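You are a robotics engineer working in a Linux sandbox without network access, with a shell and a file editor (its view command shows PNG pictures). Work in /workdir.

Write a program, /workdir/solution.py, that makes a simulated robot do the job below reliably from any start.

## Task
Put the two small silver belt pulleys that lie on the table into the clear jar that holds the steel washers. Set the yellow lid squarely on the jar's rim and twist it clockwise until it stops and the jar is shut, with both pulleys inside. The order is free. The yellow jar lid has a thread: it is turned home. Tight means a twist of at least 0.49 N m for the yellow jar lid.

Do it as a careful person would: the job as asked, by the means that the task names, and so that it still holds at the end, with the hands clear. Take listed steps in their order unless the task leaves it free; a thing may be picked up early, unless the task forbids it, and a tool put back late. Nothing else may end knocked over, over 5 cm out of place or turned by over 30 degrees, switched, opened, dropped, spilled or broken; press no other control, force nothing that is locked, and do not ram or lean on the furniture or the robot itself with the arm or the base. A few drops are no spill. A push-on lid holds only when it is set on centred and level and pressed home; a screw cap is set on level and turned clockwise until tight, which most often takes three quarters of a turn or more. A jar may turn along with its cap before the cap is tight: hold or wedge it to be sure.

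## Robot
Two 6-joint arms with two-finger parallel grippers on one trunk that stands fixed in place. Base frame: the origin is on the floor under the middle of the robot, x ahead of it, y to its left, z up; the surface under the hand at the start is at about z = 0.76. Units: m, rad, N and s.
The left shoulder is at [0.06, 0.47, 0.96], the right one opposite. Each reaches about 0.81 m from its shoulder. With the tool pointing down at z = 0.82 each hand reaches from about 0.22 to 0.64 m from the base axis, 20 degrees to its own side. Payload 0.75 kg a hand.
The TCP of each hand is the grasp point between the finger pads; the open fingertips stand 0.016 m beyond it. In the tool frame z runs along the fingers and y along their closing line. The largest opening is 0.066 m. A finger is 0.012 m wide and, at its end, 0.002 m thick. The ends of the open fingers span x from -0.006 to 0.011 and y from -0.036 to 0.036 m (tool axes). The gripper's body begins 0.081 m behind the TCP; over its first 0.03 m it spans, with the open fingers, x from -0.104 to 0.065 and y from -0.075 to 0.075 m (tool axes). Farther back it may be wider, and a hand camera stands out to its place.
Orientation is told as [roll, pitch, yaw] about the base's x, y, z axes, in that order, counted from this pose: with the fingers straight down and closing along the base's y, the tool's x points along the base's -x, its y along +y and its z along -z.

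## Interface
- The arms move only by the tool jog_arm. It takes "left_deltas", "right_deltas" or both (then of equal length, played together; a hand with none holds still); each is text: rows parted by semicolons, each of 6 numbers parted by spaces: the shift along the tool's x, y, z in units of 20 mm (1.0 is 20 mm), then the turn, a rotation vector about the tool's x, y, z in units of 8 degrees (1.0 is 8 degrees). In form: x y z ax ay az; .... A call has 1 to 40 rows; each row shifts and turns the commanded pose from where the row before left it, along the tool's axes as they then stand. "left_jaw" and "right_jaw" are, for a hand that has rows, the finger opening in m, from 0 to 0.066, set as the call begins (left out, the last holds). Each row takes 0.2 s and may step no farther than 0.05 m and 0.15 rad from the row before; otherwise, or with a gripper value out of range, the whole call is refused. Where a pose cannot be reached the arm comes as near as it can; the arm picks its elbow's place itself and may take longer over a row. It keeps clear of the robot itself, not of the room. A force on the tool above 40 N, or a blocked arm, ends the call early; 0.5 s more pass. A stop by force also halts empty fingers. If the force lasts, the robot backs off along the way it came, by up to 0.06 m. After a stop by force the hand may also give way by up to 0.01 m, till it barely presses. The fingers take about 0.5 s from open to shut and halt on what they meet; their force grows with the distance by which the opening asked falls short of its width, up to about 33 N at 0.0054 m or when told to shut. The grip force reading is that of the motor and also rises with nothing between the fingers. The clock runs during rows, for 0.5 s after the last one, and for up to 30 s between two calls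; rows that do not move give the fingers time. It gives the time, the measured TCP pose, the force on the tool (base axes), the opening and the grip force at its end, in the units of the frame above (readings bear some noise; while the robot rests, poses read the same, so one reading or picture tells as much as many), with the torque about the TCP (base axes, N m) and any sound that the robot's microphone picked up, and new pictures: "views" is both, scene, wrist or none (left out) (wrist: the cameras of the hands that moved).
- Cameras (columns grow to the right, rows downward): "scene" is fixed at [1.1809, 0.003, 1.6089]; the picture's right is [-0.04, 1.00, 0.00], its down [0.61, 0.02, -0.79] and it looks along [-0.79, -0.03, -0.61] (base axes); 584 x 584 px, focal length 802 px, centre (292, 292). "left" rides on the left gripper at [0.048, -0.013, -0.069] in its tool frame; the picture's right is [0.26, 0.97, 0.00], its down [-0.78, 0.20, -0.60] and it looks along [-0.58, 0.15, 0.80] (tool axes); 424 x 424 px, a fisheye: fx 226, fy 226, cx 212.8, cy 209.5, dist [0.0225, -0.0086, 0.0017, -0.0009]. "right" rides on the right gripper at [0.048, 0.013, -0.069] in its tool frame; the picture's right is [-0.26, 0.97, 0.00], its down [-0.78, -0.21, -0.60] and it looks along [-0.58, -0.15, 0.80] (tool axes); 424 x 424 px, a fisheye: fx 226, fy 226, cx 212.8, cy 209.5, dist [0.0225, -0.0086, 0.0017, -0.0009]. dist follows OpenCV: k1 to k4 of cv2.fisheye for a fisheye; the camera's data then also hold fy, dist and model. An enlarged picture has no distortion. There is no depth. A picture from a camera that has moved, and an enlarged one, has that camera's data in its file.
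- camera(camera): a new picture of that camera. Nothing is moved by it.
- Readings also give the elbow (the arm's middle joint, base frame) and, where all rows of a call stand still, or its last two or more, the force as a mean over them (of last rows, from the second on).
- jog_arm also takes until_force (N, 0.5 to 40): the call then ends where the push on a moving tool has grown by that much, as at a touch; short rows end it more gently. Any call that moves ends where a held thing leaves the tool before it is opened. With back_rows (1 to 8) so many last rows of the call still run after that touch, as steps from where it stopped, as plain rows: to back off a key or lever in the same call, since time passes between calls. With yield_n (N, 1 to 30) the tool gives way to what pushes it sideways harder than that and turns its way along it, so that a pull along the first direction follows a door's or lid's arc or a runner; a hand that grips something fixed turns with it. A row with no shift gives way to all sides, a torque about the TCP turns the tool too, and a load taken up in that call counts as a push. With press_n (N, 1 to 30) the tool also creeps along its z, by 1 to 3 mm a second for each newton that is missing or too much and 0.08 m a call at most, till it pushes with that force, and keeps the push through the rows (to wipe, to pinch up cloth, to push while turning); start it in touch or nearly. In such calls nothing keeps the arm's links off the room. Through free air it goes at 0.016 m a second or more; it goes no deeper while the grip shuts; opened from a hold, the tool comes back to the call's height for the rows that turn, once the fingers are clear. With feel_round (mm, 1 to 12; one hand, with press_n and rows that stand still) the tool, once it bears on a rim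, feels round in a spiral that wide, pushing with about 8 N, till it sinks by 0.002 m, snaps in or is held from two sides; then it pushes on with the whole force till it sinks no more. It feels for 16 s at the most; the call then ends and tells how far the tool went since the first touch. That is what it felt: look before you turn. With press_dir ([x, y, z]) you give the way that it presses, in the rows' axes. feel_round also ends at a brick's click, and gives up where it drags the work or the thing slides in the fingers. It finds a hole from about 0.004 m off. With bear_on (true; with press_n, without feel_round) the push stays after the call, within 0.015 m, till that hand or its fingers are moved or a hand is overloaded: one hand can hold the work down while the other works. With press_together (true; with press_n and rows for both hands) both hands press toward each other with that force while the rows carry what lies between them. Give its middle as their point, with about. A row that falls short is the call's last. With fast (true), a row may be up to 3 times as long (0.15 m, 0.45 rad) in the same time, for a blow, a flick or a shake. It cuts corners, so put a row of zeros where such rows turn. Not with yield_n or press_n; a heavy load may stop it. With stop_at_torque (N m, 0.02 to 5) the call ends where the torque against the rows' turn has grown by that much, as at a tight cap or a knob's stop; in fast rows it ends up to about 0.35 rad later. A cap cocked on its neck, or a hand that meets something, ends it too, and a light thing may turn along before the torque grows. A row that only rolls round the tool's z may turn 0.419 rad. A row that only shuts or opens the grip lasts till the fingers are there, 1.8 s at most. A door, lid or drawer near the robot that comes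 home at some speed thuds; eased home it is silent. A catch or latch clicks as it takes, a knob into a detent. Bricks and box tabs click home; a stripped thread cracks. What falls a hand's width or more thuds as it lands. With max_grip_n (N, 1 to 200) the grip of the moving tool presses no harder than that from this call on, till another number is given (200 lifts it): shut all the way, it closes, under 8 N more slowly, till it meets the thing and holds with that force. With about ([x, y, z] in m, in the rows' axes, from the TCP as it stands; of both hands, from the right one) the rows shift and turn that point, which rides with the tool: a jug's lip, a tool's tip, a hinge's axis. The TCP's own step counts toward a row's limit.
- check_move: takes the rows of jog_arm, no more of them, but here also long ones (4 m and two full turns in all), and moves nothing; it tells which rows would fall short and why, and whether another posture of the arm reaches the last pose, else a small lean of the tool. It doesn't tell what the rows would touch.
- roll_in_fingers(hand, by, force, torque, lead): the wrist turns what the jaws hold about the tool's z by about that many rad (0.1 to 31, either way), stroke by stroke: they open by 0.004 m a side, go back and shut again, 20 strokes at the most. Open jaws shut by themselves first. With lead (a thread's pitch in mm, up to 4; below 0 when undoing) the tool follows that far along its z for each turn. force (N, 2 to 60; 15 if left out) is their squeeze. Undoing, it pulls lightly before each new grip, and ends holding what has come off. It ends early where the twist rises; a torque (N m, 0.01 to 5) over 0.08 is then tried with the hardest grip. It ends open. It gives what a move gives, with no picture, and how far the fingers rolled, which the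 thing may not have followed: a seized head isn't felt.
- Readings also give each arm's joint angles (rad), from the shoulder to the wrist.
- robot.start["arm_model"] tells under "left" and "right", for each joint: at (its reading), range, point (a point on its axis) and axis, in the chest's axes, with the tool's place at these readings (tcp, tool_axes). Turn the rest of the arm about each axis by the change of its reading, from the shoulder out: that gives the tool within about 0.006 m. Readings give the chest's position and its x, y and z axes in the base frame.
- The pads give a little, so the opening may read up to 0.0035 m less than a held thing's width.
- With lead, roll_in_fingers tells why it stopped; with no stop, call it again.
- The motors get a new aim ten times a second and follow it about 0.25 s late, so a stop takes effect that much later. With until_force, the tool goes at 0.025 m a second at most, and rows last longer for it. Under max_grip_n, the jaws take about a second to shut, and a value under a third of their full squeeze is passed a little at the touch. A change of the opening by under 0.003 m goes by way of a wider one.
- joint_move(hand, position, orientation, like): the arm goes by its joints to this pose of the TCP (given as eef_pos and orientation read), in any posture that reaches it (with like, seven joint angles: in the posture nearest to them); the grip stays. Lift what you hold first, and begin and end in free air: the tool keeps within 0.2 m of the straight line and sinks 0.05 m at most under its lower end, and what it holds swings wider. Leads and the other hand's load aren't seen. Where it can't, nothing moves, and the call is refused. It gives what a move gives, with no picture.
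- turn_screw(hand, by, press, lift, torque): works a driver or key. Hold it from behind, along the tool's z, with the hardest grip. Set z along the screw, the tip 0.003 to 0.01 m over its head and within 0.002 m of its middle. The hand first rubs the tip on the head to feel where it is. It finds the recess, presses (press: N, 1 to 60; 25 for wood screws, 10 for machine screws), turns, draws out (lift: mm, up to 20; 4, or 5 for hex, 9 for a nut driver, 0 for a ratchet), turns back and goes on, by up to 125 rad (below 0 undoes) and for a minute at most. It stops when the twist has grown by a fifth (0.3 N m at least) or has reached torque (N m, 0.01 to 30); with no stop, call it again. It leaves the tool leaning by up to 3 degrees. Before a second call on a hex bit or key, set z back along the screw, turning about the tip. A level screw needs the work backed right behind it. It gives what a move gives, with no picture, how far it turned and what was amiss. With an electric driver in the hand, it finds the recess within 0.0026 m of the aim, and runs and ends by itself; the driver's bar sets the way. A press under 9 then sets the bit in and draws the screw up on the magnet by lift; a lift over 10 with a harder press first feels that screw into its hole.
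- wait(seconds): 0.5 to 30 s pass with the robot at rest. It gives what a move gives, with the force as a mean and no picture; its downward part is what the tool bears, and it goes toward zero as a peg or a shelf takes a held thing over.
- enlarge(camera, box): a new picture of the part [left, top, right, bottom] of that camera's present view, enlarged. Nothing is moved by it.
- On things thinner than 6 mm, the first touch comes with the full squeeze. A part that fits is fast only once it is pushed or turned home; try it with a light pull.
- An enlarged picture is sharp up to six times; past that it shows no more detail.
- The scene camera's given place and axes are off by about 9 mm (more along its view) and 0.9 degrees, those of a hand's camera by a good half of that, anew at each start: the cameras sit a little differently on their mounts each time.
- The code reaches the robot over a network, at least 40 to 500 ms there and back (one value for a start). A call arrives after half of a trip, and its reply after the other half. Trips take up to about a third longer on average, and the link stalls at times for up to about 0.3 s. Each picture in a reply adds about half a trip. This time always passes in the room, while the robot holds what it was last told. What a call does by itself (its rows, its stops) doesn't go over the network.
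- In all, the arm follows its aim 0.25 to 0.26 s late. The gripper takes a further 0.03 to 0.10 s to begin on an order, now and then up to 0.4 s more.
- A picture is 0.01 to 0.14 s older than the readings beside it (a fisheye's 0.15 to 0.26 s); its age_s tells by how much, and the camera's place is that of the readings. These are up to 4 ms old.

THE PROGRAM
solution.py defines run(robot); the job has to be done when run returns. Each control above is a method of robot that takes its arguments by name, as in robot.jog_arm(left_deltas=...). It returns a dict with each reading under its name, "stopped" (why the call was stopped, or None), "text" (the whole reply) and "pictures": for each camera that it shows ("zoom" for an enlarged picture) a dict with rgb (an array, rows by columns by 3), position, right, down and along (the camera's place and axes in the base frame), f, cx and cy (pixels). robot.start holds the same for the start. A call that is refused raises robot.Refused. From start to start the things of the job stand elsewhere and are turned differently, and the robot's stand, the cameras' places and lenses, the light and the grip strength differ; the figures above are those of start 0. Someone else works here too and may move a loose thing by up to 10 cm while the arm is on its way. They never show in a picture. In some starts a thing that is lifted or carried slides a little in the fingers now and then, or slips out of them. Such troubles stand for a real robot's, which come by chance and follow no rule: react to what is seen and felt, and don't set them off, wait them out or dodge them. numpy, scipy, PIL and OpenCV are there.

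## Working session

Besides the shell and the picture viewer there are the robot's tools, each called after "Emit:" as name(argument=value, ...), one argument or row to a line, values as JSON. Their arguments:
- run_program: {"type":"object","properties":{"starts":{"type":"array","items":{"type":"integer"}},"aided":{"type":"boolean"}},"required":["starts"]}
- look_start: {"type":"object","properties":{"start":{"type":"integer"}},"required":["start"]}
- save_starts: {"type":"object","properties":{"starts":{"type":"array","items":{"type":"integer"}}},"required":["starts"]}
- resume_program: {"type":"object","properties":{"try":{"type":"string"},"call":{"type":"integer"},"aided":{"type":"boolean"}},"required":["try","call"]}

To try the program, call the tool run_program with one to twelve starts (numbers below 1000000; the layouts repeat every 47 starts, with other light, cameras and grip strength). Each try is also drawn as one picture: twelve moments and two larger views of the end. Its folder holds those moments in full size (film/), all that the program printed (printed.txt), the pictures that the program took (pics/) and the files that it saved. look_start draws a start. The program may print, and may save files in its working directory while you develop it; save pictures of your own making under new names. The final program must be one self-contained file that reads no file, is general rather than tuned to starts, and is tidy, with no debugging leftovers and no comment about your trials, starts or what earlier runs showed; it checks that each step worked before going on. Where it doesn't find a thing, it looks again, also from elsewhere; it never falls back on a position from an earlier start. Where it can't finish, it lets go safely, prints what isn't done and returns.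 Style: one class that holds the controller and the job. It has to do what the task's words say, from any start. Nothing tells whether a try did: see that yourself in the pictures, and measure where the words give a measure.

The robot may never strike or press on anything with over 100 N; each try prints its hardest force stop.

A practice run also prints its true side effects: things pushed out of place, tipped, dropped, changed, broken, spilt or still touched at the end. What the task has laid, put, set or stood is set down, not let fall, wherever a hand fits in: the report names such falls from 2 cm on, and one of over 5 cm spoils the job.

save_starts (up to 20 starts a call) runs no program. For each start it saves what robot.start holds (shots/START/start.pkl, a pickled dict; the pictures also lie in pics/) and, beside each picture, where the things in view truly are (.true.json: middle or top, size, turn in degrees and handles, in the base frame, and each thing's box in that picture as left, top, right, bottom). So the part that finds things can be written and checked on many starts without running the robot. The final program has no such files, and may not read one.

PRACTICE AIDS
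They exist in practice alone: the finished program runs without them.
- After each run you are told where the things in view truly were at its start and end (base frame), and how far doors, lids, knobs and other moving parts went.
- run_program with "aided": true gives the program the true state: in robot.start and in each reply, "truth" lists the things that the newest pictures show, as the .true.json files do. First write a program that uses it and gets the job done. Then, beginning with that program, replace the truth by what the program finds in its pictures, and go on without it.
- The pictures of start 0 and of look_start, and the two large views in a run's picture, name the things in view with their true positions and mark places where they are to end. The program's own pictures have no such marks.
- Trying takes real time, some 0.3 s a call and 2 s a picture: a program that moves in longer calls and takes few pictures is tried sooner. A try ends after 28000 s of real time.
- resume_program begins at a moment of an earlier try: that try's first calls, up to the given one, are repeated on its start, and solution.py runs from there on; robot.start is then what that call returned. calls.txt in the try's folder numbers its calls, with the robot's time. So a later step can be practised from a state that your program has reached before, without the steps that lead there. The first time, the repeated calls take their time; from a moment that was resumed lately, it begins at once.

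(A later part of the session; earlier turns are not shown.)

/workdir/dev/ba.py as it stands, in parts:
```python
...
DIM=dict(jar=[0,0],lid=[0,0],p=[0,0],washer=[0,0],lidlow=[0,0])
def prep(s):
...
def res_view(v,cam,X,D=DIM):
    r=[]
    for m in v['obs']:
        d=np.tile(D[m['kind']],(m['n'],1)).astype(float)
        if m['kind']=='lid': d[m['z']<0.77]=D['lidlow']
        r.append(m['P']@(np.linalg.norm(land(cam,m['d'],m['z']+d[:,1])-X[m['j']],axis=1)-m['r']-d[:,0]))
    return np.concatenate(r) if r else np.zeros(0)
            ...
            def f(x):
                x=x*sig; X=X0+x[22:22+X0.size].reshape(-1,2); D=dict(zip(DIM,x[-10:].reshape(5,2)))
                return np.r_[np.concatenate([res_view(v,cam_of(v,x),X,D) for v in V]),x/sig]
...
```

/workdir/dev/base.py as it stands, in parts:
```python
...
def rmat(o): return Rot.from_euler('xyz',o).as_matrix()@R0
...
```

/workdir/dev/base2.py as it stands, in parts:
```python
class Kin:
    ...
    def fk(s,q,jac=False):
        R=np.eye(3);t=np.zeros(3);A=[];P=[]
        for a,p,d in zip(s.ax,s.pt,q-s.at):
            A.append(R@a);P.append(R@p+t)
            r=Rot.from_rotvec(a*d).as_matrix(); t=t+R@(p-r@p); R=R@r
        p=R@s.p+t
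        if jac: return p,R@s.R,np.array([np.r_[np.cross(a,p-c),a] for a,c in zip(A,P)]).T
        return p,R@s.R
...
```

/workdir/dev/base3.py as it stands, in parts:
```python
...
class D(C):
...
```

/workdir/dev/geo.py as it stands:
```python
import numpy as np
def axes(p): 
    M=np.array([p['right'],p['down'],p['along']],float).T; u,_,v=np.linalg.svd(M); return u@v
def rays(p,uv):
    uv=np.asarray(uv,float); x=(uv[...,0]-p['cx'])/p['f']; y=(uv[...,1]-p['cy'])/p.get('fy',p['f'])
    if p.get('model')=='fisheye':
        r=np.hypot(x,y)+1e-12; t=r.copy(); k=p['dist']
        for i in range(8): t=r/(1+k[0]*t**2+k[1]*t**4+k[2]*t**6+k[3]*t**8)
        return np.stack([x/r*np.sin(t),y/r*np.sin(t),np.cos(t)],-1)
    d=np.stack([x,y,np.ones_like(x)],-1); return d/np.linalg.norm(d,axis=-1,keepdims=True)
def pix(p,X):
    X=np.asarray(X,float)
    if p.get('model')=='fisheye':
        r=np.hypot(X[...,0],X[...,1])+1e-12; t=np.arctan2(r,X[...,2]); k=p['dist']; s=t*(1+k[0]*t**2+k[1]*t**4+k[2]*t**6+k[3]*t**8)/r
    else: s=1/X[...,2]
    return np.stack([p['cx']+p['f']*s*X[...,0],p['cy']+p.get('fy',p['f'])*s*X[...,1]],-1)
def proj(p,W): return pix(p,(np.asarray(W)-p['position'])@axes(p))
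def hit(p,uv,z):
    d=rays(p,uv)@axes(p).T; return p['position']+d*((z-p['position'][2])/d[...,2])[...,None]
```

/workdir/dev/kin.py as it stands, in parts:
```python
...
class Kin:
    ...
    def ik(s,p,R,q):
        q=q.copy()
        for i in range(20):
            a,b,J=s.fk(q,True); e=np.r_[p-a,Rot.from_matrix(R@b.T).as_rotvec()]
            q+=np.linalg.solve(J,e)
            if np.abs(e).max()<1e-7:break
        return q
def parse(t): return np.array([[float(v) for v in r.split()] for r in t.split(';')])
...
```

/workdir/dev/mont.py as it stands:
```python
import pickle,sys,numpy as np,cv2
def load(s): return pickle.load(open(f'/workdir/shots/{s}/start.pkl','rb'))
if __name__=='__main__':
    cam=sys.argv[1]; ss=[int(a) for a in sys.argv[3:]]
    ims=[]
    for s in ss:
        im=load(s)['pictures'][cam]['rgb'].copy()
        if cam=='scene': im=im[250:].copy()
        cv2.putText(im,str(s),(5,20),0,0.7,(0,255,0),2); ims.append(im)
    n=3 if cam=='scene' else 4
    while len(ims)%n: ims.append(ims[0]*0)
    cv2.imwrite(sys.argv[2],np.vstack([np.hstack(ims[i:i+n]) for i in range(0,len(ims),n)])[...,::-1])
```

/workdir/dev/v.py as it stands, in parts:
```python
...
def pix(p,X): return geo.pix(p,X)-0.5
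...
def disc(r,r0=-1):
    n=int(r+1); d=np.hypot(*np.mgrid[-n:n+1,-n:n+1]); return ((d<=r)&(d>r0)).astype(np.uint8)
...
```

```bash
cd /workdir/dev && cat > fm.py <<'E'
from v import *
from mont import load
M=np.load('M.npy')
NOM={'left':(np.array([0.04771,-0.01267,-0.06827]),Rot.from_matrix([[0.2562,-0.7756,-0.5769],[0.9666,0.2055,0.153],[0,-0.5968,0.8024]]).as_matrix()),
'right':(np.array([0.04788,0.01256,-0.06929]),Rot.from_matrix([[-0.2561,-0.7755,-0.577],[0.9667,-0.2055,-0.1528],[0,-0.5969,0.8023]]).as_matrix())}
SEG=[(0,1,0.04,0.7,14),(2,3,0.2,0.8,5),(3,4,0.04,0.9,16)]
def pts(o,M=M):
    A=[];D=[]
    for sg in (-1,1):
        for a,b,t0,t1,n in SEG:
            t=np.linspace(t0,t1,n)[:,None]; A.append((M[a]+t*(M[b]-M[a])+[0,o/2,0])*[1,sg,1]); D.append(np.tile((M[b]-M[a])*[1,sg,1],(n,1)))
    return np.vstack(A),np.vstack(D)
def prj(p,h,m,o,M=M):
    c,R=NOM[h][0]+m[:3],Rot.from_rotvec(m[3:]).as_matrix()@NOM[h][1]; A,D=pts(o,M); u=pix(p,(A-c)@R); t=pix(p,(A+D*.01-c)@R)-u; t/=np.linalg.norm(t,axis=1)[:,None]; return u,t[:,::-1]*[1,-1]
def tensor(p):
    g=cv2.GaussianBlur(np.log(p['rgb'].astype(np.float32)+15),(0,0),1.0); gy,gx=np.gradient(g,axis=(0,1))
    T=np.stack([(gx*gx).sum(2),(gx*gy).sum(2),(gy*gy).sum(2)],2); e=T[...,0]+T[...,2]
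    return T/(np.sqrt(e)+0.03)[...,None]/(np.sqrt(cv2.dilate(e,disc(2)))+0.03)[...,None]
def resp(T,u,n):
    v=cv2.remap(T,u[...,0].astype(np.float32),u[...,1].astype(np.float32),cv2.INTER_CUBIC)
    return v[...,0]*n[...,0]**2+2*v[...,1]*n[...,0]*n[...,1]+v[...,2]*n[...,1]**2
def fit(T,p,h,o):
    u,n=prj(p,h,np.zeros(6),o); G=np.mgrid[-12:13,-12:13,-12:13].reshape(3,-1).T*.001
    U=pix(p,(pts(o)[0]-NOM[h][0]-G[:,None])@NOM[h][1]); Tb=cv2.GaussianBlur(T,(0,0),1.2)
    s=(resp(Tb,U,n)-resp(Tb,U,n[:,::-1]*[1,-1])).mean(1); m=np.r_[G[s.argmax()],0,0,0]
    for w in (4,3,2):
        u,n=prj(p,h,m,o); t=np.arange(-w,w+.01,.1); P=u[:,None]+t[:,None]*n[:,None]; g=resp(T,P,n[:,None]); i=g.argmax(1); e=P[np.arange(len(i)),i]; ok=(i>0)&(i<len(t)-1)&(g.max(1)>0.1)
        r=least_squares(lambda m:np.r_[((prj(p,h,m,o)[0]-e)*n).sum(1)[ok]/.5,m/([.004]*3+[.006]*3)],m,loss='cauchy',x_scale=.001); m=r.x
    return m*1000,s.max(),(np.abs(r.fun[:-6])<2).sum(),r
if __name__=='__main__':
    data=pickle.load(open('d13.pkl','rb')); out={}
    for s,(T,views,_) in data.items():
        for h in ('left','right'):
            V=[v for v in views if v['h']==h]
            if not V: continue
            Ts=[tensor(v['pic']) for v in V]; m,sc,n,r=fit(np.mean(Ts,0),V[0]['pic'],h,0.066); out[s,h]=(m/1000,r.jac)
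            one=[fit(t,V[0]['pic'],h,0.066) for t in Ts[::3]]; d=np.array([x[0] for x in one])-m
            print(s,h,m.round(1),round(sc,2),n,V[0]['open'],'single max dev',np.abs(d).max(0).round(1),[int(x[2]) for x in one])
    pickle.dump(out,open('mounts.pkl','wb'))
E
time python3 fm.py
```

```text
1 left [ 8.2 -3.4 -8.7 -6.2 15.9  6.4] 0.37 70 0.0659 single max dev [0.3 0.4 0.3 3.  4.2 2.3] [68, 68, 69, 67]
1 right [ 1.1  0.6  0.1 -0.4 15.1  3.1] 0.39 69 0.0662 single max dev [0.2 0.4 0.3 1.9 1.5 2.3] [68, 64, 66, 66, 67]
2 left [ 1.8 -4.7 -6.5  0.2  5.3  0.4] 0.37 70 0.0662 single max dev [0.3 0.2 0.3 0.9 3.4 2. ] [67, 68, 64, 67, 64, 65]
2 right [ 5.3 -2.2 -7.4 -2.7 13.5  3.8] 0.39 70 0.066 single max dev [0.1 0.3 0.5 1.5 2.3 1.9] [66, 67, 68, 65, 65, 68]
3 left [-1.9 -4.2  1.1 -4.1  2.5 -0.8] 0.47 68 0.0659 single max dev [0.2 0.2 0.4 3.6 1.2 1.9] [69, 66, 69, 67, 66, 67]
5 left [-2.5  5.  -2.8  0.1  9.  -4.7] 0.42 69 0.066 single max dev [0.1 0.3 0.4 3.1 1.6 2.4] [70, 63, 68, 67]
5 right [-1.9  3.5 -1.   0.5  3.7  6.4] 0.39 70 0.0659 single max dev [0.2 0.3 0.5 2.2 4.2 1.9] [67, 65, 63, 67, 67]
7 right [-4.4  4.  -7.4  5.  11.5  4.4] 0.41 69 0.0659 single max dev [0.5 0.3 0.1 2.5 5.  2.8] [64, 66, 65, 66, 66, 68]
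8 left [-2.3 -1.7  4.8  7.5  6.7 -3. ] 0.4 69 0.0661 single max dev [0.3 0.3 0.6 2.6 5.9 1.9] [68, 67, 64, 67, 63, 69]
14 left [ 2.3 -2.  -6.1  6.3  8.2  0.6] 0.37 69 0.066 single max dev [0.1 0.3 0.5 2.6 2.9 3. ] [69, 69, 69, 67, 62, 66]
22 right [ 1.9  3.1 -1.2 12.5 14.3 -0.1] 0.44 69 0.0659 single max dev [0.1 0.6 0.3 2.7 2.1 4.1] [68, 68, 67, 67, 69, 66]
real	0m11.156s
user	0m12.295s
sys	0m0.456s
```

```bash
cd /workdir/dev && cat > ba2.py <<'E'
import os; os.environ['OMP_NUM_THREADS']='1'; os.environ['OPENBLAS_NUM_THREADS']='1'
from ba import *
from fm import NOM
MT=pickle.load(open('mounts.pkl','rb')); groups=[]
for s in data:
    T,views=prep(s); X0=np.array([t[1:] for t in T])
    for h in ('left','right'):
        V=[v for v in views if v['h']==h]
        for a,b in zip([V[0]]+V,V) if V else []: b['dir']=np.tanh((b['q']-a['q'])/.01)
        if V: groups.append((s,h,V,X0))
def cam2(v,x,g):
    p0,R0,J=v['fk']; dq=x[:6].copy(); dq[1:5]+=(x[12:16]+g[16:20])*J[2,1:5]; dq+=g[20:26]*v['dir']
    dq[4]+=g[26]*np.tanh((J[2,4]+g[27])/.01)
    p1,R1=v['k'].fk(v['q']+dq); R=R1@R0.T@v['R']; p=v['p']+p1-p0+x[16:19]; h=v['h']
    if MODE=='fk': p,R=p1+x[16:19],R1
    return p+R@(NOM[h][0]+x[6:9]),R@Rot.from_rotvec(x[9:12]).as_matrix()@NOM[h][1],p,R
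def fg(G,x,g):
    s,h,V,X0=G; X=X0+x[19:29].reshape(-1,2); D=dict(zip(DIM,g[6:16].reshape(5,2))); m,Jf=MT[s,h]
    m=m+np.r_[g[:3]+np.cross(g[3:6],NOM[h][0]),g[3:6]]
    return np.r_[np.concatenate([res_view(v,cam2(v,x,g),X,D) for v in V]),np.linalg.cholesky(Jf.T@Jf).T@(x[6:12]-m)*.5]
def solve(sag,sh,gs,bl,show=False):
    sx=np.r_[[.015]*3,.04,.04,.06,[.01]*3,[.02]*3,[sag]*4,[sh]*3,[.0004]*10]; sg=np.r_[[.004]*3,[.01]*3,.001,.004,.001,.001,.0003,.0002,.001,.001,.001,.001,[gs]*4,[bl]*6,bl,bl]
    xs=np.zeros((len(groups),29)); g=np.zeros(len(sg))
    for it in range(7):
        n=xs.size+len(g); H=np.eye(n); b=-np.r_[xs.ravel(),g]; cost=[]; N=0
        for i,G in enumerate(groups):
            z=np.r_[xs[i],g]; f=lambda z:fg(G,z[:29]*sx,z[29:]*sg); r=f(z)
            if it in (0,1,3): Js[i]=np.array([(f(z+e*1e-3)-r)*1e3 if sc>1e-5 else r*0 for e,sc in zip(np.eye(len(z)),np.r_[sx,sg])]).T
            J=Js[i]; w=1/(1+r**2/(4 if it>1 else 1e4)); ix=np.r_[i*29:i*29+29,xs.size:n]
            H[np.ix_(ix,ix)]+=J.T@(J*w[:,None]); b[ix]-=J.T@(w*r); cost.append((4*np.log1p(r**2/4)).mean())
        d=np.linalg.solve(H,b); xs+=d[:xs.size].reshape(xs.shape); g+=d[xs.size:]
    G=g*sg*1000; print(MODE,sag,sh,gs,bl,'cost %.3f'%np.mean(cost),np.array(cost),'prior',(xs**2).sum().round(),'\n gauge',G[:6],'dim',G[6:16],'sag',G[16:20],'bl',G[20:])
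    if show:
        for Gr,x in zip(groups,xs*sx):
            e=np.array([(cam2(v,x,g*sg)[2]-v['p']) for v in Gr[2]])*1000
            print(Gr[:2],(x[:19]*1000).round(0),e.mean(0).round(0))
Js={}
MODE=sys.argv[1]
if MODE=='rd':
  solve(1e-6,1e-6,1e-6,1e-6); solve(1e-6,.01,.1,1e-6,True); solve(.02,.01,.1,.01)
else: solve(1e-6,1e-6,.1,1e-6); solve(1e-6,.01,.1,1e-6)
E
(python3 ba2.py rd > a.txt & python3 ba2.py fk > b.txt; wait; cat a.txt b.txt)
```

```text
rd 1e-06 1e-06 1e-06 1e-06 cost 1.078 [0.79 1.22 0.9  0.93 1.61 1.02 1.34 0.99 1.19 0.6  1.28] prior 428.0 
 gauge [ 1.63  0.06 -1.37  3.14 -8.73  0.42] dim [0.63 0.2  0.43 1.09 0.1  0.22 0.1  0.13 0.26 0.31] sag [0. 0. 0. 0.] bl [0. 0. 0. 0. 0. 0. 0. 0.]
rd 1e-06 0.01 0.1 1e-06 cost 0.863 [0.47 1.12 0.66 0.9  0.84 0.91 1.01 0.88 0.96 0.6  1.15] prior 79.0 
 gauge [ 1.72 -0.03 -0.43  1.63 -9.78 -0.29] dim [ 0.61 -0.35  0.43  0.55  0.07  0.    0.07 -0.31  0.26 -0.28] sag [  2.65  -6.23 -10.1    0.88] bl [0. 0. 0. 0. 0. 0. 0. 0.]
(1, 'left') [-12.  -0.  -0.  33. -39. 113.  11.  -3.  -9.  -2.   5.   8.   0.   0.   0.   0.  -7.   1.   1.] [-2. -4.  3.]
(1, 'right') [ 12.   6.  -0. -37.  12.  15.   4.   1.   0.  -2.   4.   2.   0.   0.   0.   0.   4.   1.   1.] [ 3. -2. -2.]
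(2, 'left') [  5.   1.  -6. -24.  36.  15.   4.  -4.  -6.   5.  -5.   1.   0.   0.   0.   0.   4.  -2.  -2.] [ 1.  4. -2.]
(2, 'right') [-10.   0.  -6.  27.   2. -32.   8.  -3.  -7.  -5.   5.   1.   0.   0.   0.   0.  -2.  -0.   0.] [-0. -1.  2.]
(3, 'left') [ -14.    3.   -9.   43.   49. -102.    1.   -4.    1.   -3.   -9.    0.    0.    0.    0.    0.    7.    1.   -2.] [ 0. -1. -1.]
(5, 'left') [-13.  -3. -10.  35.  42. -86.  -0.   6.  -3.   6.   0.  -2.   0.   0.   0.   0.   4.   1.  -3.] [ 2.  6. -0.]
(5, 'right') [  4.   7.  -3.  -1.  39. -26.   1.   3.  -1.  -2.  -5.   5.   0.   0.   0.   0.   9.  -2.   2.] [ 2. -6. -2.]
(7, 'right') [  4.   2.  -5. -14.  21. -15.  -2.   4.  -7.   5.   2.   3.   0.   0.   0.   0.   3.   1.  -0.] [ 0.  1. -0.]
(8, 'left') [-24.   2.  -7.  75. -17. -46.   0.  -2.   5.  10.  -5.  -4.   0.   0.   0.   0.  -5.   2.  -2.] [-0.  4.  1.]
(14, 'left') [ -3.   1.  -1.   4.   1. -12.   5.  -2.  -6.  10.  -2.   1.   0.   0.   0.   0.   0.  -1.   0.] [-0.  0. -0.]
(22, 'right') [  9.   0.   0. -23. -19. -46.   4.   3.  -1.  13.   2.  -2.   0.   0.   0.   0.  -3.   0.   0.] [-0. -0.  1.]
rd 0.02 0.01 0.1 0.01 cost 0.848 [0.43 1.11 0.65 0.89 0.82 0.91 0.98 0.87 0.95 0.59 1.14] prior 83.0 
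 gauge [ 1.68 -0.03 -0.12  1.28 -9.51 -1.14] dim [ 0.61 -0.3   0.44  0.57  0.07  0.    0.06 -0.28  0.26 -0.27] sag [-2.22 -7.14  6.37  4.09] bl [ 0.03 -0.09  0.09 -0.19  0.02 -0.1  -0.28  2.86]
fk 1e-06 1e-06 0.1 1e-06 cost 1.234 [0.97 1.39 1.09 1.25 1.57 1.08 1.41 1.13 1.28 0.96 1.45] prior 376.0 
 gauge [ 1.84  0.12 -0.81  2.63 -8.89  0.75] dim [ 0.65 -0.29  0.44  0.78  0.11  0.02  0.12 -0.38  0.22 -0.07] sag [  5.54 -19.16   1.97  12.22] bl [0. 0. 0. 0. 0. 0. 0. 0.]
fk 1e-06 0.01 0.1 1e-06 cost 1.063 [0.71 1.3  0.86 1.2  1.05 1.04 1.21 1.08 1.14 0.93 1.18] prior 94.0 
 gauge [ 1.7   0.    1.29  1.02 -9.26  0.15] dim [ 0.6  -0.11  0.4   0.96  0.08 -0.04  0.08 -0.2   0.22  0.11] sag [ -0.58 -10.39 -48.66 -18.77] bl [0. 0. 0. 0. 0. 0. 0. 0.]
```

```bash
cd /workdir/dev && cat > fr.py <<'E'
from kin import *
np.set_printoptions(precision=1,suppress=True,linewidth=200)
for s in (1,2,3,5,7,8,14,22):
  log=pickle.load(open(f'../runs/013_start{s}/log.pkl','rb')); st=log[0][2]
  for h in ('left','right'):
    K=Kin(st,h); p=np.array(st[h+'_eef_pos']);R=rmat(st[h+'_orientation']); D=[]; qp=np.array(st[h+'_joint angles'])[K.idx]
    for i,(n,k,o) in enumerate(log):
        if n=='joint_move' and k['hand']==h: p=np.array(k['position']);R=rmat(k['orientation'])
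        if h+'_deltas' in k and n=='jog_arm':
            for r in parse(k[h+'_deltas']):
                p=p+R@r[:3]*.02; R=R@Rot.from_rotvec(np.radians(8*r[3:])).as_matrix()
            q=np.array(o[h+'_joint angles'])[K.idx]; qc=K.ik(p,R,q); q=K.ik(np.array(o[h+'_eef_pos']),rmat(o[h+'_orientation']),q)
            J=K.fk(q,True)[2]; tau=J.T@np.r_[o[h+'_wrist_force'],o[h+'_wrist_torque']]
            D.append((q-qc,tau,J[2],q-qp)); qp=q
    if not D: continue
    D=np.array(D); out=[]
    for j in range(6):
        A=np.c_[D[:,1,j],np.ones(len(D))]
        if j==1: A=np.c_[A,-D[:,2,1]-.5]
        x=np.linalg.lstsq(A,D[:,0,j]*1000,rcond=None)[0]; out.append('%s %.1f'%(x,(A@x-D[:,0,j]*1000).std()))
    print(s,h[0],*out)
    if s==2 and h=='right' or s==14:
        for d in D: print('   r %.2f'%-d[2,1],'dq',(d[3]*1000).round(),'err',(d[0]*1000).round(),'tau',d[1].round(2).tolist())
E
python3 fr.py
```

```text
1 l [0.1 0.3] 3.8 [  3.1  -0.6 -13.5] 13.3 [ 1.4 -2.8] 5.2 [13.6 -3. ] 9.5 [0.  3.8] 7.1 [-70.8   3.5] 8.6
1 r [ 4.2 -0.1] 2.5 [ 2.5 17.1 17.1] 19.2 [1.7 9.6] 12.5 [-2.1 -0.7] 2.4 [-1.4 -0.9] 8.5 [41.1  0.7] 4.0
2 l [ 2.5 -0.1] 2.0 [  1.7   5.6 -14.3] 15.9 [ 1.3 -2.5] 4.5 [11.3  2.7] 3.1 [-0.3  4.3] 5.4 [72.6 -0.2] 3.8
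2 r [2.1 0.3] 1.7 [  6.5  19.3 -74.3] 15.9 [1.  6.2] 6.9 [-62.4   4.4] 21.6 [-0.5  1.7] 6.3 [251.3  -3.8] 19.4
   r 0.58 dq [ -57.  104.  117.   -3. -588. -936.] err [-0. 13.  8. -0. -2.  7.] tau [-0.45, 1.96, 5.88, -0.03, 4.27, 0.04]
   r 0.61 dq [  -4.  148.  -29.    6. -110.   -6.] err [ 2. 17. -4. -0. 14.  1.] tau [0.33, 1.74, 5.72, 0.0, 4.46, -0.06]
   r 0.60 dq [  -3.  -23.   31.   -3.  -13. 1501.] err [-0. 45.  9.  1.  1. -3.] tau [-0.52, 3.64, 1.48, -0.23, -0.41, -0.04]
   r 0.60 dq [    6.    17.   -17.    -6.     3. -2997.] err [-1. 11. 10. -3. -4.  4.] tau [-0.03, -0.74, 0.2, 0.09, 0.37, 0.04]
   r 0.57 dq [  -4. -269.  583.   16. -666. 1486.] err [ -4.  47.  -3.  13.   9. -16.] tau [-0.67, 1.64, -3.54, 0.02, -1.82, 0.08]
   r 0.53 dq [ -28.  210. -762.  -11. 1252.   14.] err [  3.  -2.  24.   1. -11.  -1.] tau [0.35, 2.66, 6.29, 0.2, 4.64, -0.03]
   r 0.53 dq [  -2.   22.  201.    4. -220.   -1.] err [ 1. -4. 17. -1. -7.  4.] tau [0.18, -2.26, -1.86, 0.02, -0.27, 0.03]
   r 0.53 dq [   6.   11.  -22.   -5.   10. 1499.] err [ 1.  8. 11. -1.  4. -2.] tau [-0.01, 1.06, 4.45, 0.06, 3.74, 0.02]
   r 0.53 dq [   -6.    -9.    11.    -2.     4. -2998.] err [ 0. 44.  6. -1. -0.  5.] tau [0.38, 2.13, 0.34, 0.11, -0.89, 0.0]
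   r 0.50 dq [   5. -332.  607.   -3. -633. 1506.] err [-0. 43.  1. -6.  2.  6.] tau [-0.58, 0.33, -4.98, -0.07, -3.0, 0.05]
   r 0.58 dq [ 260.  229. -616.    9.  405.   -9.] err [-1. 10. 10. -3.  1.  3.] tau [-0.25, 0.25, 2.19, -0.11, 1.96, -0.01]
   r 0.60 dq [  -3.  137.   -4.   -0. -139.    4.] err [ 2.  7. 18. -3. -2.  0.] tau [-0.23, 1.3, 5.45, -0.0, 4.38, -0.01]
   r 0.57 dq [  -1. -268.  579.    6. -659.   -8.] err [ 0. 48. -5.  3. 13. -2.] tau [0.37, 1.32, -3.94, -0.06, -2.05, -0.1]
   r 0.59 dq [ -63.   16. -314.  -10.  408.    6.] err [ 1. 11.  4. -2. -1. -2.] tau [0.52, 1.67, 5.58, 0.22, 3.25, 0.04]
   r 0.63 dq [   6.  203. -110.   -0.  -94.    8.] err [ 0.  8.  7. -8.  7.  5.] tau [-0.28, 0.15, 3.7, -0.06, 2.84, -0.01]
   r 0.60 dq [  -9. -172.  480.   91. -662.  -98.] err [ -3.  46.   3.  92.   2. -96.] tau [0.5, 2.75, -2.63, -0.12, -0.81, -0.13]
   r 0.60 dq [   0. -162. -123.  -78.  280.   78.] err [  5.  43.  17. -16.  -5.  15.] tau [0.5, 5.01, 3.42, 0.1, 0.98, 0.04]
3 l [3.1 1.5] 1.6 [ 1.   9.6 18.1] 16.4 [ 2.1 -1.1] 7.7 [-4.5  3.7] 4.5 [-1.5  1.9] 5.9 [15.1  0.9] 4.8
5 l [0.3 0.8] 2.4 [  1.6   3.2 -28.6] 16.1 [ 1.6 -0.5] 6.0 [4.8 2.3] 7.9 [-1.4  2.7] 5.7 [69.4 -0.3] 7.0
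5 r [2.6 0. ] 2.5 [   1.2   27.6 -152.1] 17.3 [2.  8.1] 5.5 [-8.5  0.3] 4.0 [-1.2 -0.1] 3.8 [42.3  0.5] 4.9
7 r [ 4.2 -1.8] 1.9 [  3.1   7.4 -41.8] 14.9 [1.8 2.3] 5.8 [-2.  11.9] 5.6 [-1.1  1.3] 4.2 [-4.2 -4.5] 6.4
8 l [0.6 0.3] 3.0 [ 4.8 12.5 -5.8] 16.4 [ 1.2 -3.8] 5.6 [14.   7.1] 4.0 [-0.9  6.8] 5.1 [21.5 -2.4] 5.3
14 l [ 4.6 -0.9] 2.0 [ 1.1 15.5 -3.7] 14.1 [ 0.2 -7. ] 10.0 [4.1 5.1] 5.7 [0.5 6.1] 6.1 [24.9 -1.9] 5.0
   r 0.55 dq [-213. 1008. -961.    0.  -76. -338.] err [ -0.  19. -32.  -3.  17.   3.] tau [0.53, 4.31, 7.63, 0.11, 6.33, 0.05]
   r 0.55 dq [   5.  -10.  274.    3. -252.    4.] err [-2.  6. -4. -0.  4.  1.] tau [-0.4, 1.35, 2.53, -0.23, 1.56, -0.0]
   r 0.55 dq [   -0.   -14.    -3.    -2.     4. -1503.] err [-2. 39. -7.  5.  9.  4.] tau [-0.27, 2.42, 0.94, -0.08, -0.41, 0.03]
   r 0.55 dq [   1.   18.  -10.    7.    8. 2994.] err [ -1.  10. -17.   4.  17.  -7.] tau [0.21, 1.7, 5.23, -0.05, 4.44, -0.05]
   r 0.52 dq [   -6.  -380.   678.    -1.  -669. -1503.] err [ -1.  35. -13.   4.  11.  -5.] tau [0.36, 0.1, -5.3, 0.06, -3.28, -0.03]
   r 0.58 dq [-111.  170. -512.   -9.  361.    7.] err [ 1.  2.  1.  1.  2. -4.] tau [-0.05, 3.17, 7.56, 0.14, 5.02, 0.05]
   r 0.61 dq [   5.  146.  -26.    3. -122.    5.] err [-0.  5. -9. -2. 15.  1.] tau [-0.32, 2.08, 6.64, -0.22, 5.13, -0.06]
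   r 0.61 dq [   -5.   -16.    17.    -0.   -10. -1508.] err [ 0. 40. -9.  5.  6. -1.] tau [0.41, 1.82, -1.44, 0.23, -2.0, 0.08]
   r 0.60 dq [   5.   18.    2.   11.    3. 3000.] err [-1.  7. -8.  8.  9. -6.] tau [-0.13, -0.29, 1.25, -0.15, 1.27, -0.06]
   r 0.57 dq [   -1.  -279.   578.   -14.  -670. -1490.] err [ 4. 33. -9. -5. 10.  9.] tau [0.48, 1.29, -4.18, -0.03, -2.12, -0.07]
   r 0.46 dq [-560.  -57. -299.   11. 1069.   -4.] err [ 3.  6. -1. 12.  6. -1.] tau [0.37, 2.31, 6.37, 0.2, 3.6, 0.02]
   r 0.46 dq [  -1.   59.  147.    1. -209.   -6.] err [  2.   2. -13.  13.   9.  -1.] tau [-0.06, -2.73, -2.84, -0.02, -0.61, 0.03]
   r 0.43 dq [   2. -299.  496.    5. -559.   -6.] err [ -2.  24.   1.  18.  -2. -13.] tau [-0.14, 0.03, -4.8, -0.08, -2.55, -0.03]
   r 0.51 dq [ 574.  403. -908.  -10.  864.    9.] err [-6. -2. 10.  2. -5.  2.] tau [-0.5, 3.06, 7.02, -0.31, 4.46, -0.01]
   r 0.51 dq [   2.   47.  157.   -3. -202.   -2.] err [ -4.   2. -12.   5.   7.  -6.] tau [-0.0, -3.19, -2.95, -0.08, -0.67, -0.04]
   r 0.47 dq [   3. -321.  558.    4. -597.    0.] err [-1. 30. -6.  9.  3. -6.] tau [-0.3, -0.16, -5.16, -0.15, -2.87, -0.04]
   r 0.47 dq [   1. -111. -222.   -4.  334.    3.] err [-4. 28. 12.  6. -4. -7.] tau [-0.06, 3.91, 3.57, -0.04, 0.74, -0.03]
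22 r [ 1.7 -0.8] 2.6 [ 2.  17.5 87.6] 13.6 [ 0.6 -8.4] 15.3 [3.4 7.2] 3.2 [0.3 7. ] 9.2 [56.8 -5.4] 3.6
```

```bash
cd /workdir && df -h . | tail -1; du -sh runs; ls runs/013_start1/pics | head -12; head -5 runs/013_start1/calls.txt | cut -c1-200; python3 - <<'E'
import pickle,numpy as np
l=pickle.load(open('runs/013_start1/log.pkl','rb'))
st=l[0][2]; print(st.keys()); 
for h in ('left','right'): print({k:np.round(v,3).tolist() for k,v in st['arm_model'][h].items() if k in('range','axis','point')})
for n,k,o in l[1:4]:
    print(n,list(o.keys()),{c:{a:(b if a!='rgb' else b.shape) for a,b in p.items()} for c,p in o['pictures'].items()}); print(o['text'][:150])
E
grep -h "##" runs/0*/printed.txt | cut -c1-260 | sort | uniq -c | sort -rn | head -12; grep -ho "o 0.0[0-9]* [0-9.]* [^N].*" runs/0*/printed.txt | cut -c1-300 | head -5
```

```text
/dev/vda        252G  2.2G   79G   3% /
520M	runs
000_left.json
000_left.png
000_right.json
000_right.png
000_scene.json
000_scene.png
002_left.json
002_left.png
003_zoom.json
003_zoom.png
004_left.json
004_left.png
1 1.6 s joint_move
2 4.6 s jog_arm
3 4.8 s enlarge
4 6.5 s jog_arm
5 6.7 s enlarge
dict_keys(['stopped', 'text', 'time', 'left_eef_pos', 'left_orientation', 'left_wrist_force', 'left_wrist_torque', 'left_opening', 'left_gripper_force', 'left_joint angles', 'left_elbow', 'right_eef_pos', 'right_orientation', 'right_wrist_force', 'right_wrist_torque', 'right_opening', 'right_gripper_force', 'right_joint angles', 'right_elbow', 'chest position', 'chest axes', 'truth', 'pictures', 'arm_model'])
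{'range': [[-3.054, 3.054], [-1.815, 1.222], [0.0, 0.0], [0.035, 3.107], [-3.054, 3.054], [-1.833, 2.199], [-3.054, 3.054]], 'point': [[0.06, 0.47, -0.048], [0.06, 0.47, 0.0], [0.06, 0.47, 0.0], [0.154, 0.348, 0.264], [0.276, 0.19, 0.276], [0.337, 0.111, 0.282], [0.336, 0.112, 0.177]], 'axis': [[0.0, 0.0, -1.0], [0.791, 0.612, 0.0], [0.0, 0.0, 0.0], [0.791, 0.612, 0.0], [-0.611, 0.79, -0.057], [0.791, 0.612, 0.0], [0.008, -0.011, 1.0]]}
{'range': [[-3.054, 3.054], [-1.815, 1.222], [0.0, 0.0], [0.035, 3.107], [-3.054, 3.054], [-1.833, 2.199], [-3.054, 3.054]], 'point': [[0.06, -0.47, -0.048], [0.06, -0.47, 0.0], [0.06, -0.47, 0.0], [0.141, -0.369, 0.277], [0.266, -0.213, 0.28], [0.328, -0.135, 0.281], [0.327, -0.136, 0.176]], 'axis': [[0.0, 0.0, 1.0], [-0.781, 0.625, 0.0], [0.0, 0.0, 0.0], [-0.781, 0.625, 0.0], [0.625, 0.781, 0.013], [-0.781, 0.625, 0.0], [-0.01, -0.011, -1.0]]}
joint_move ['stopped', 'text', 'time', 'left_eef_pos', 'left_orientation', 'left_wrist_force', 'left_wrist_torque', 'left_opening', 'left_gripper_force', 'left_joint angles', 'left_elbow', 'right_eef_pos', 'right_orientation', 'right_wrist_force', 'right_wrist_torque', 'right_opening', 'right_gripper_force', 'right_joint angles', 'right_elbow', 'chest position', 'chest axes', 'truth', 'pictures'] {}
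time: 1.6
left_eef_pos: [0.3361, 0.1134, 1.0414]
left_orientation: [0.009, 0.005, -0.002]
left_wrist_force: [5.0, -6.7, 5.0]
left_wrist_torque: [0.29,
jog_arm ['stopped', 'text', 'time', 'left_eef_pos', 'left_orientation', 'left_wrist_force', 'left_mean force', 'left_wrist_torque', 'left_opening', 'left_gripper_force', 'left_joint angles', 'left_elbow', 'right_eef_pos', 'right_orientation', 'right_wrist_force', 'right_mean force', 'right_wrist_torque', 'right_opening', 'right_gripper_force', 'right_joint angles', 'right_elbow', "left joints allow a turn about the tool's z of", 'chest position', 'chest axes', 'truth', 'pictures'] {'left': {'position': array([0.3202, 0.0289, 1.0263]), 'right': array([ 0.6951,  0.7121, -0.0995]), 'down': array([ 0.4205, -0.2903,  0.8596]), 'along': array([ 0.5831, -0.6393, -0.5012]), 'f': 226.0, 'cx': 212.8, 'cy': 209.5, 'fy': 226.0, 'dist': array([ 0.0225, -0.0086,  0.0017, -0.0009]), 'model': 'fisheye', 'age_s': 0.192, 'rgb': (424, 424, 3)}}
time: 4.6
left_eef_pos: [0.3691, -0.0248, 0.9833]
left_orientation: [0.005, -0.415, -1.012]
left_wrist_force: [-1.5, 2.1, 2.3]
left_mean force: [-6.91
enlarge ['stopped', 'text', '2.18 times; it has an f, cx and cy of its own', 'truth', 'pictures'] {'zoom': {'position': array([0.3202, 0.0289, 1.0262]), 'right': array([ 0.6951,  0.7121, -0.0996]), 'down': array([ 0.4205, -0.2903,  0.8597]), 'along': array([ 0.5831, -0.6394, -0.5011]), 'f': 493.3, 'cx': 204.8, 'cy': 524.3, 'age_s': 0.206, 'rgb': (424, 424, 3)}}
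2.18 times; it has an f, cx and cy of its own
      2     ## ['stops so far: 1, the hardest at 48 N']
      1     ## ['stops so far: 1, the hardest at 48 N', 'stopped in row 5 (right hand): the force on the tool passed its limit at 48 N (the readings are from after the stop); the commanded pose is now the measured one']
      1     ## ['stops so far: 1, the hardest at 40 N', 'stopped in row 3 (right hand): the force on the tool passed its limit at 40 N (the readings are from after the stop); the commanded pose is now the measured one']
o 0.0166 0.1 stopped in row 5 (right hand): the force on the tool passed its limit at 48 N (the readings are from after the stop); the commanded pose is now the measured one
o 0.0536 32.8 stopped in row 3 (right hand): the force on the tool passed its limit at 40 N (the readings are from after the stop); the commanded pose is now the measured one
```

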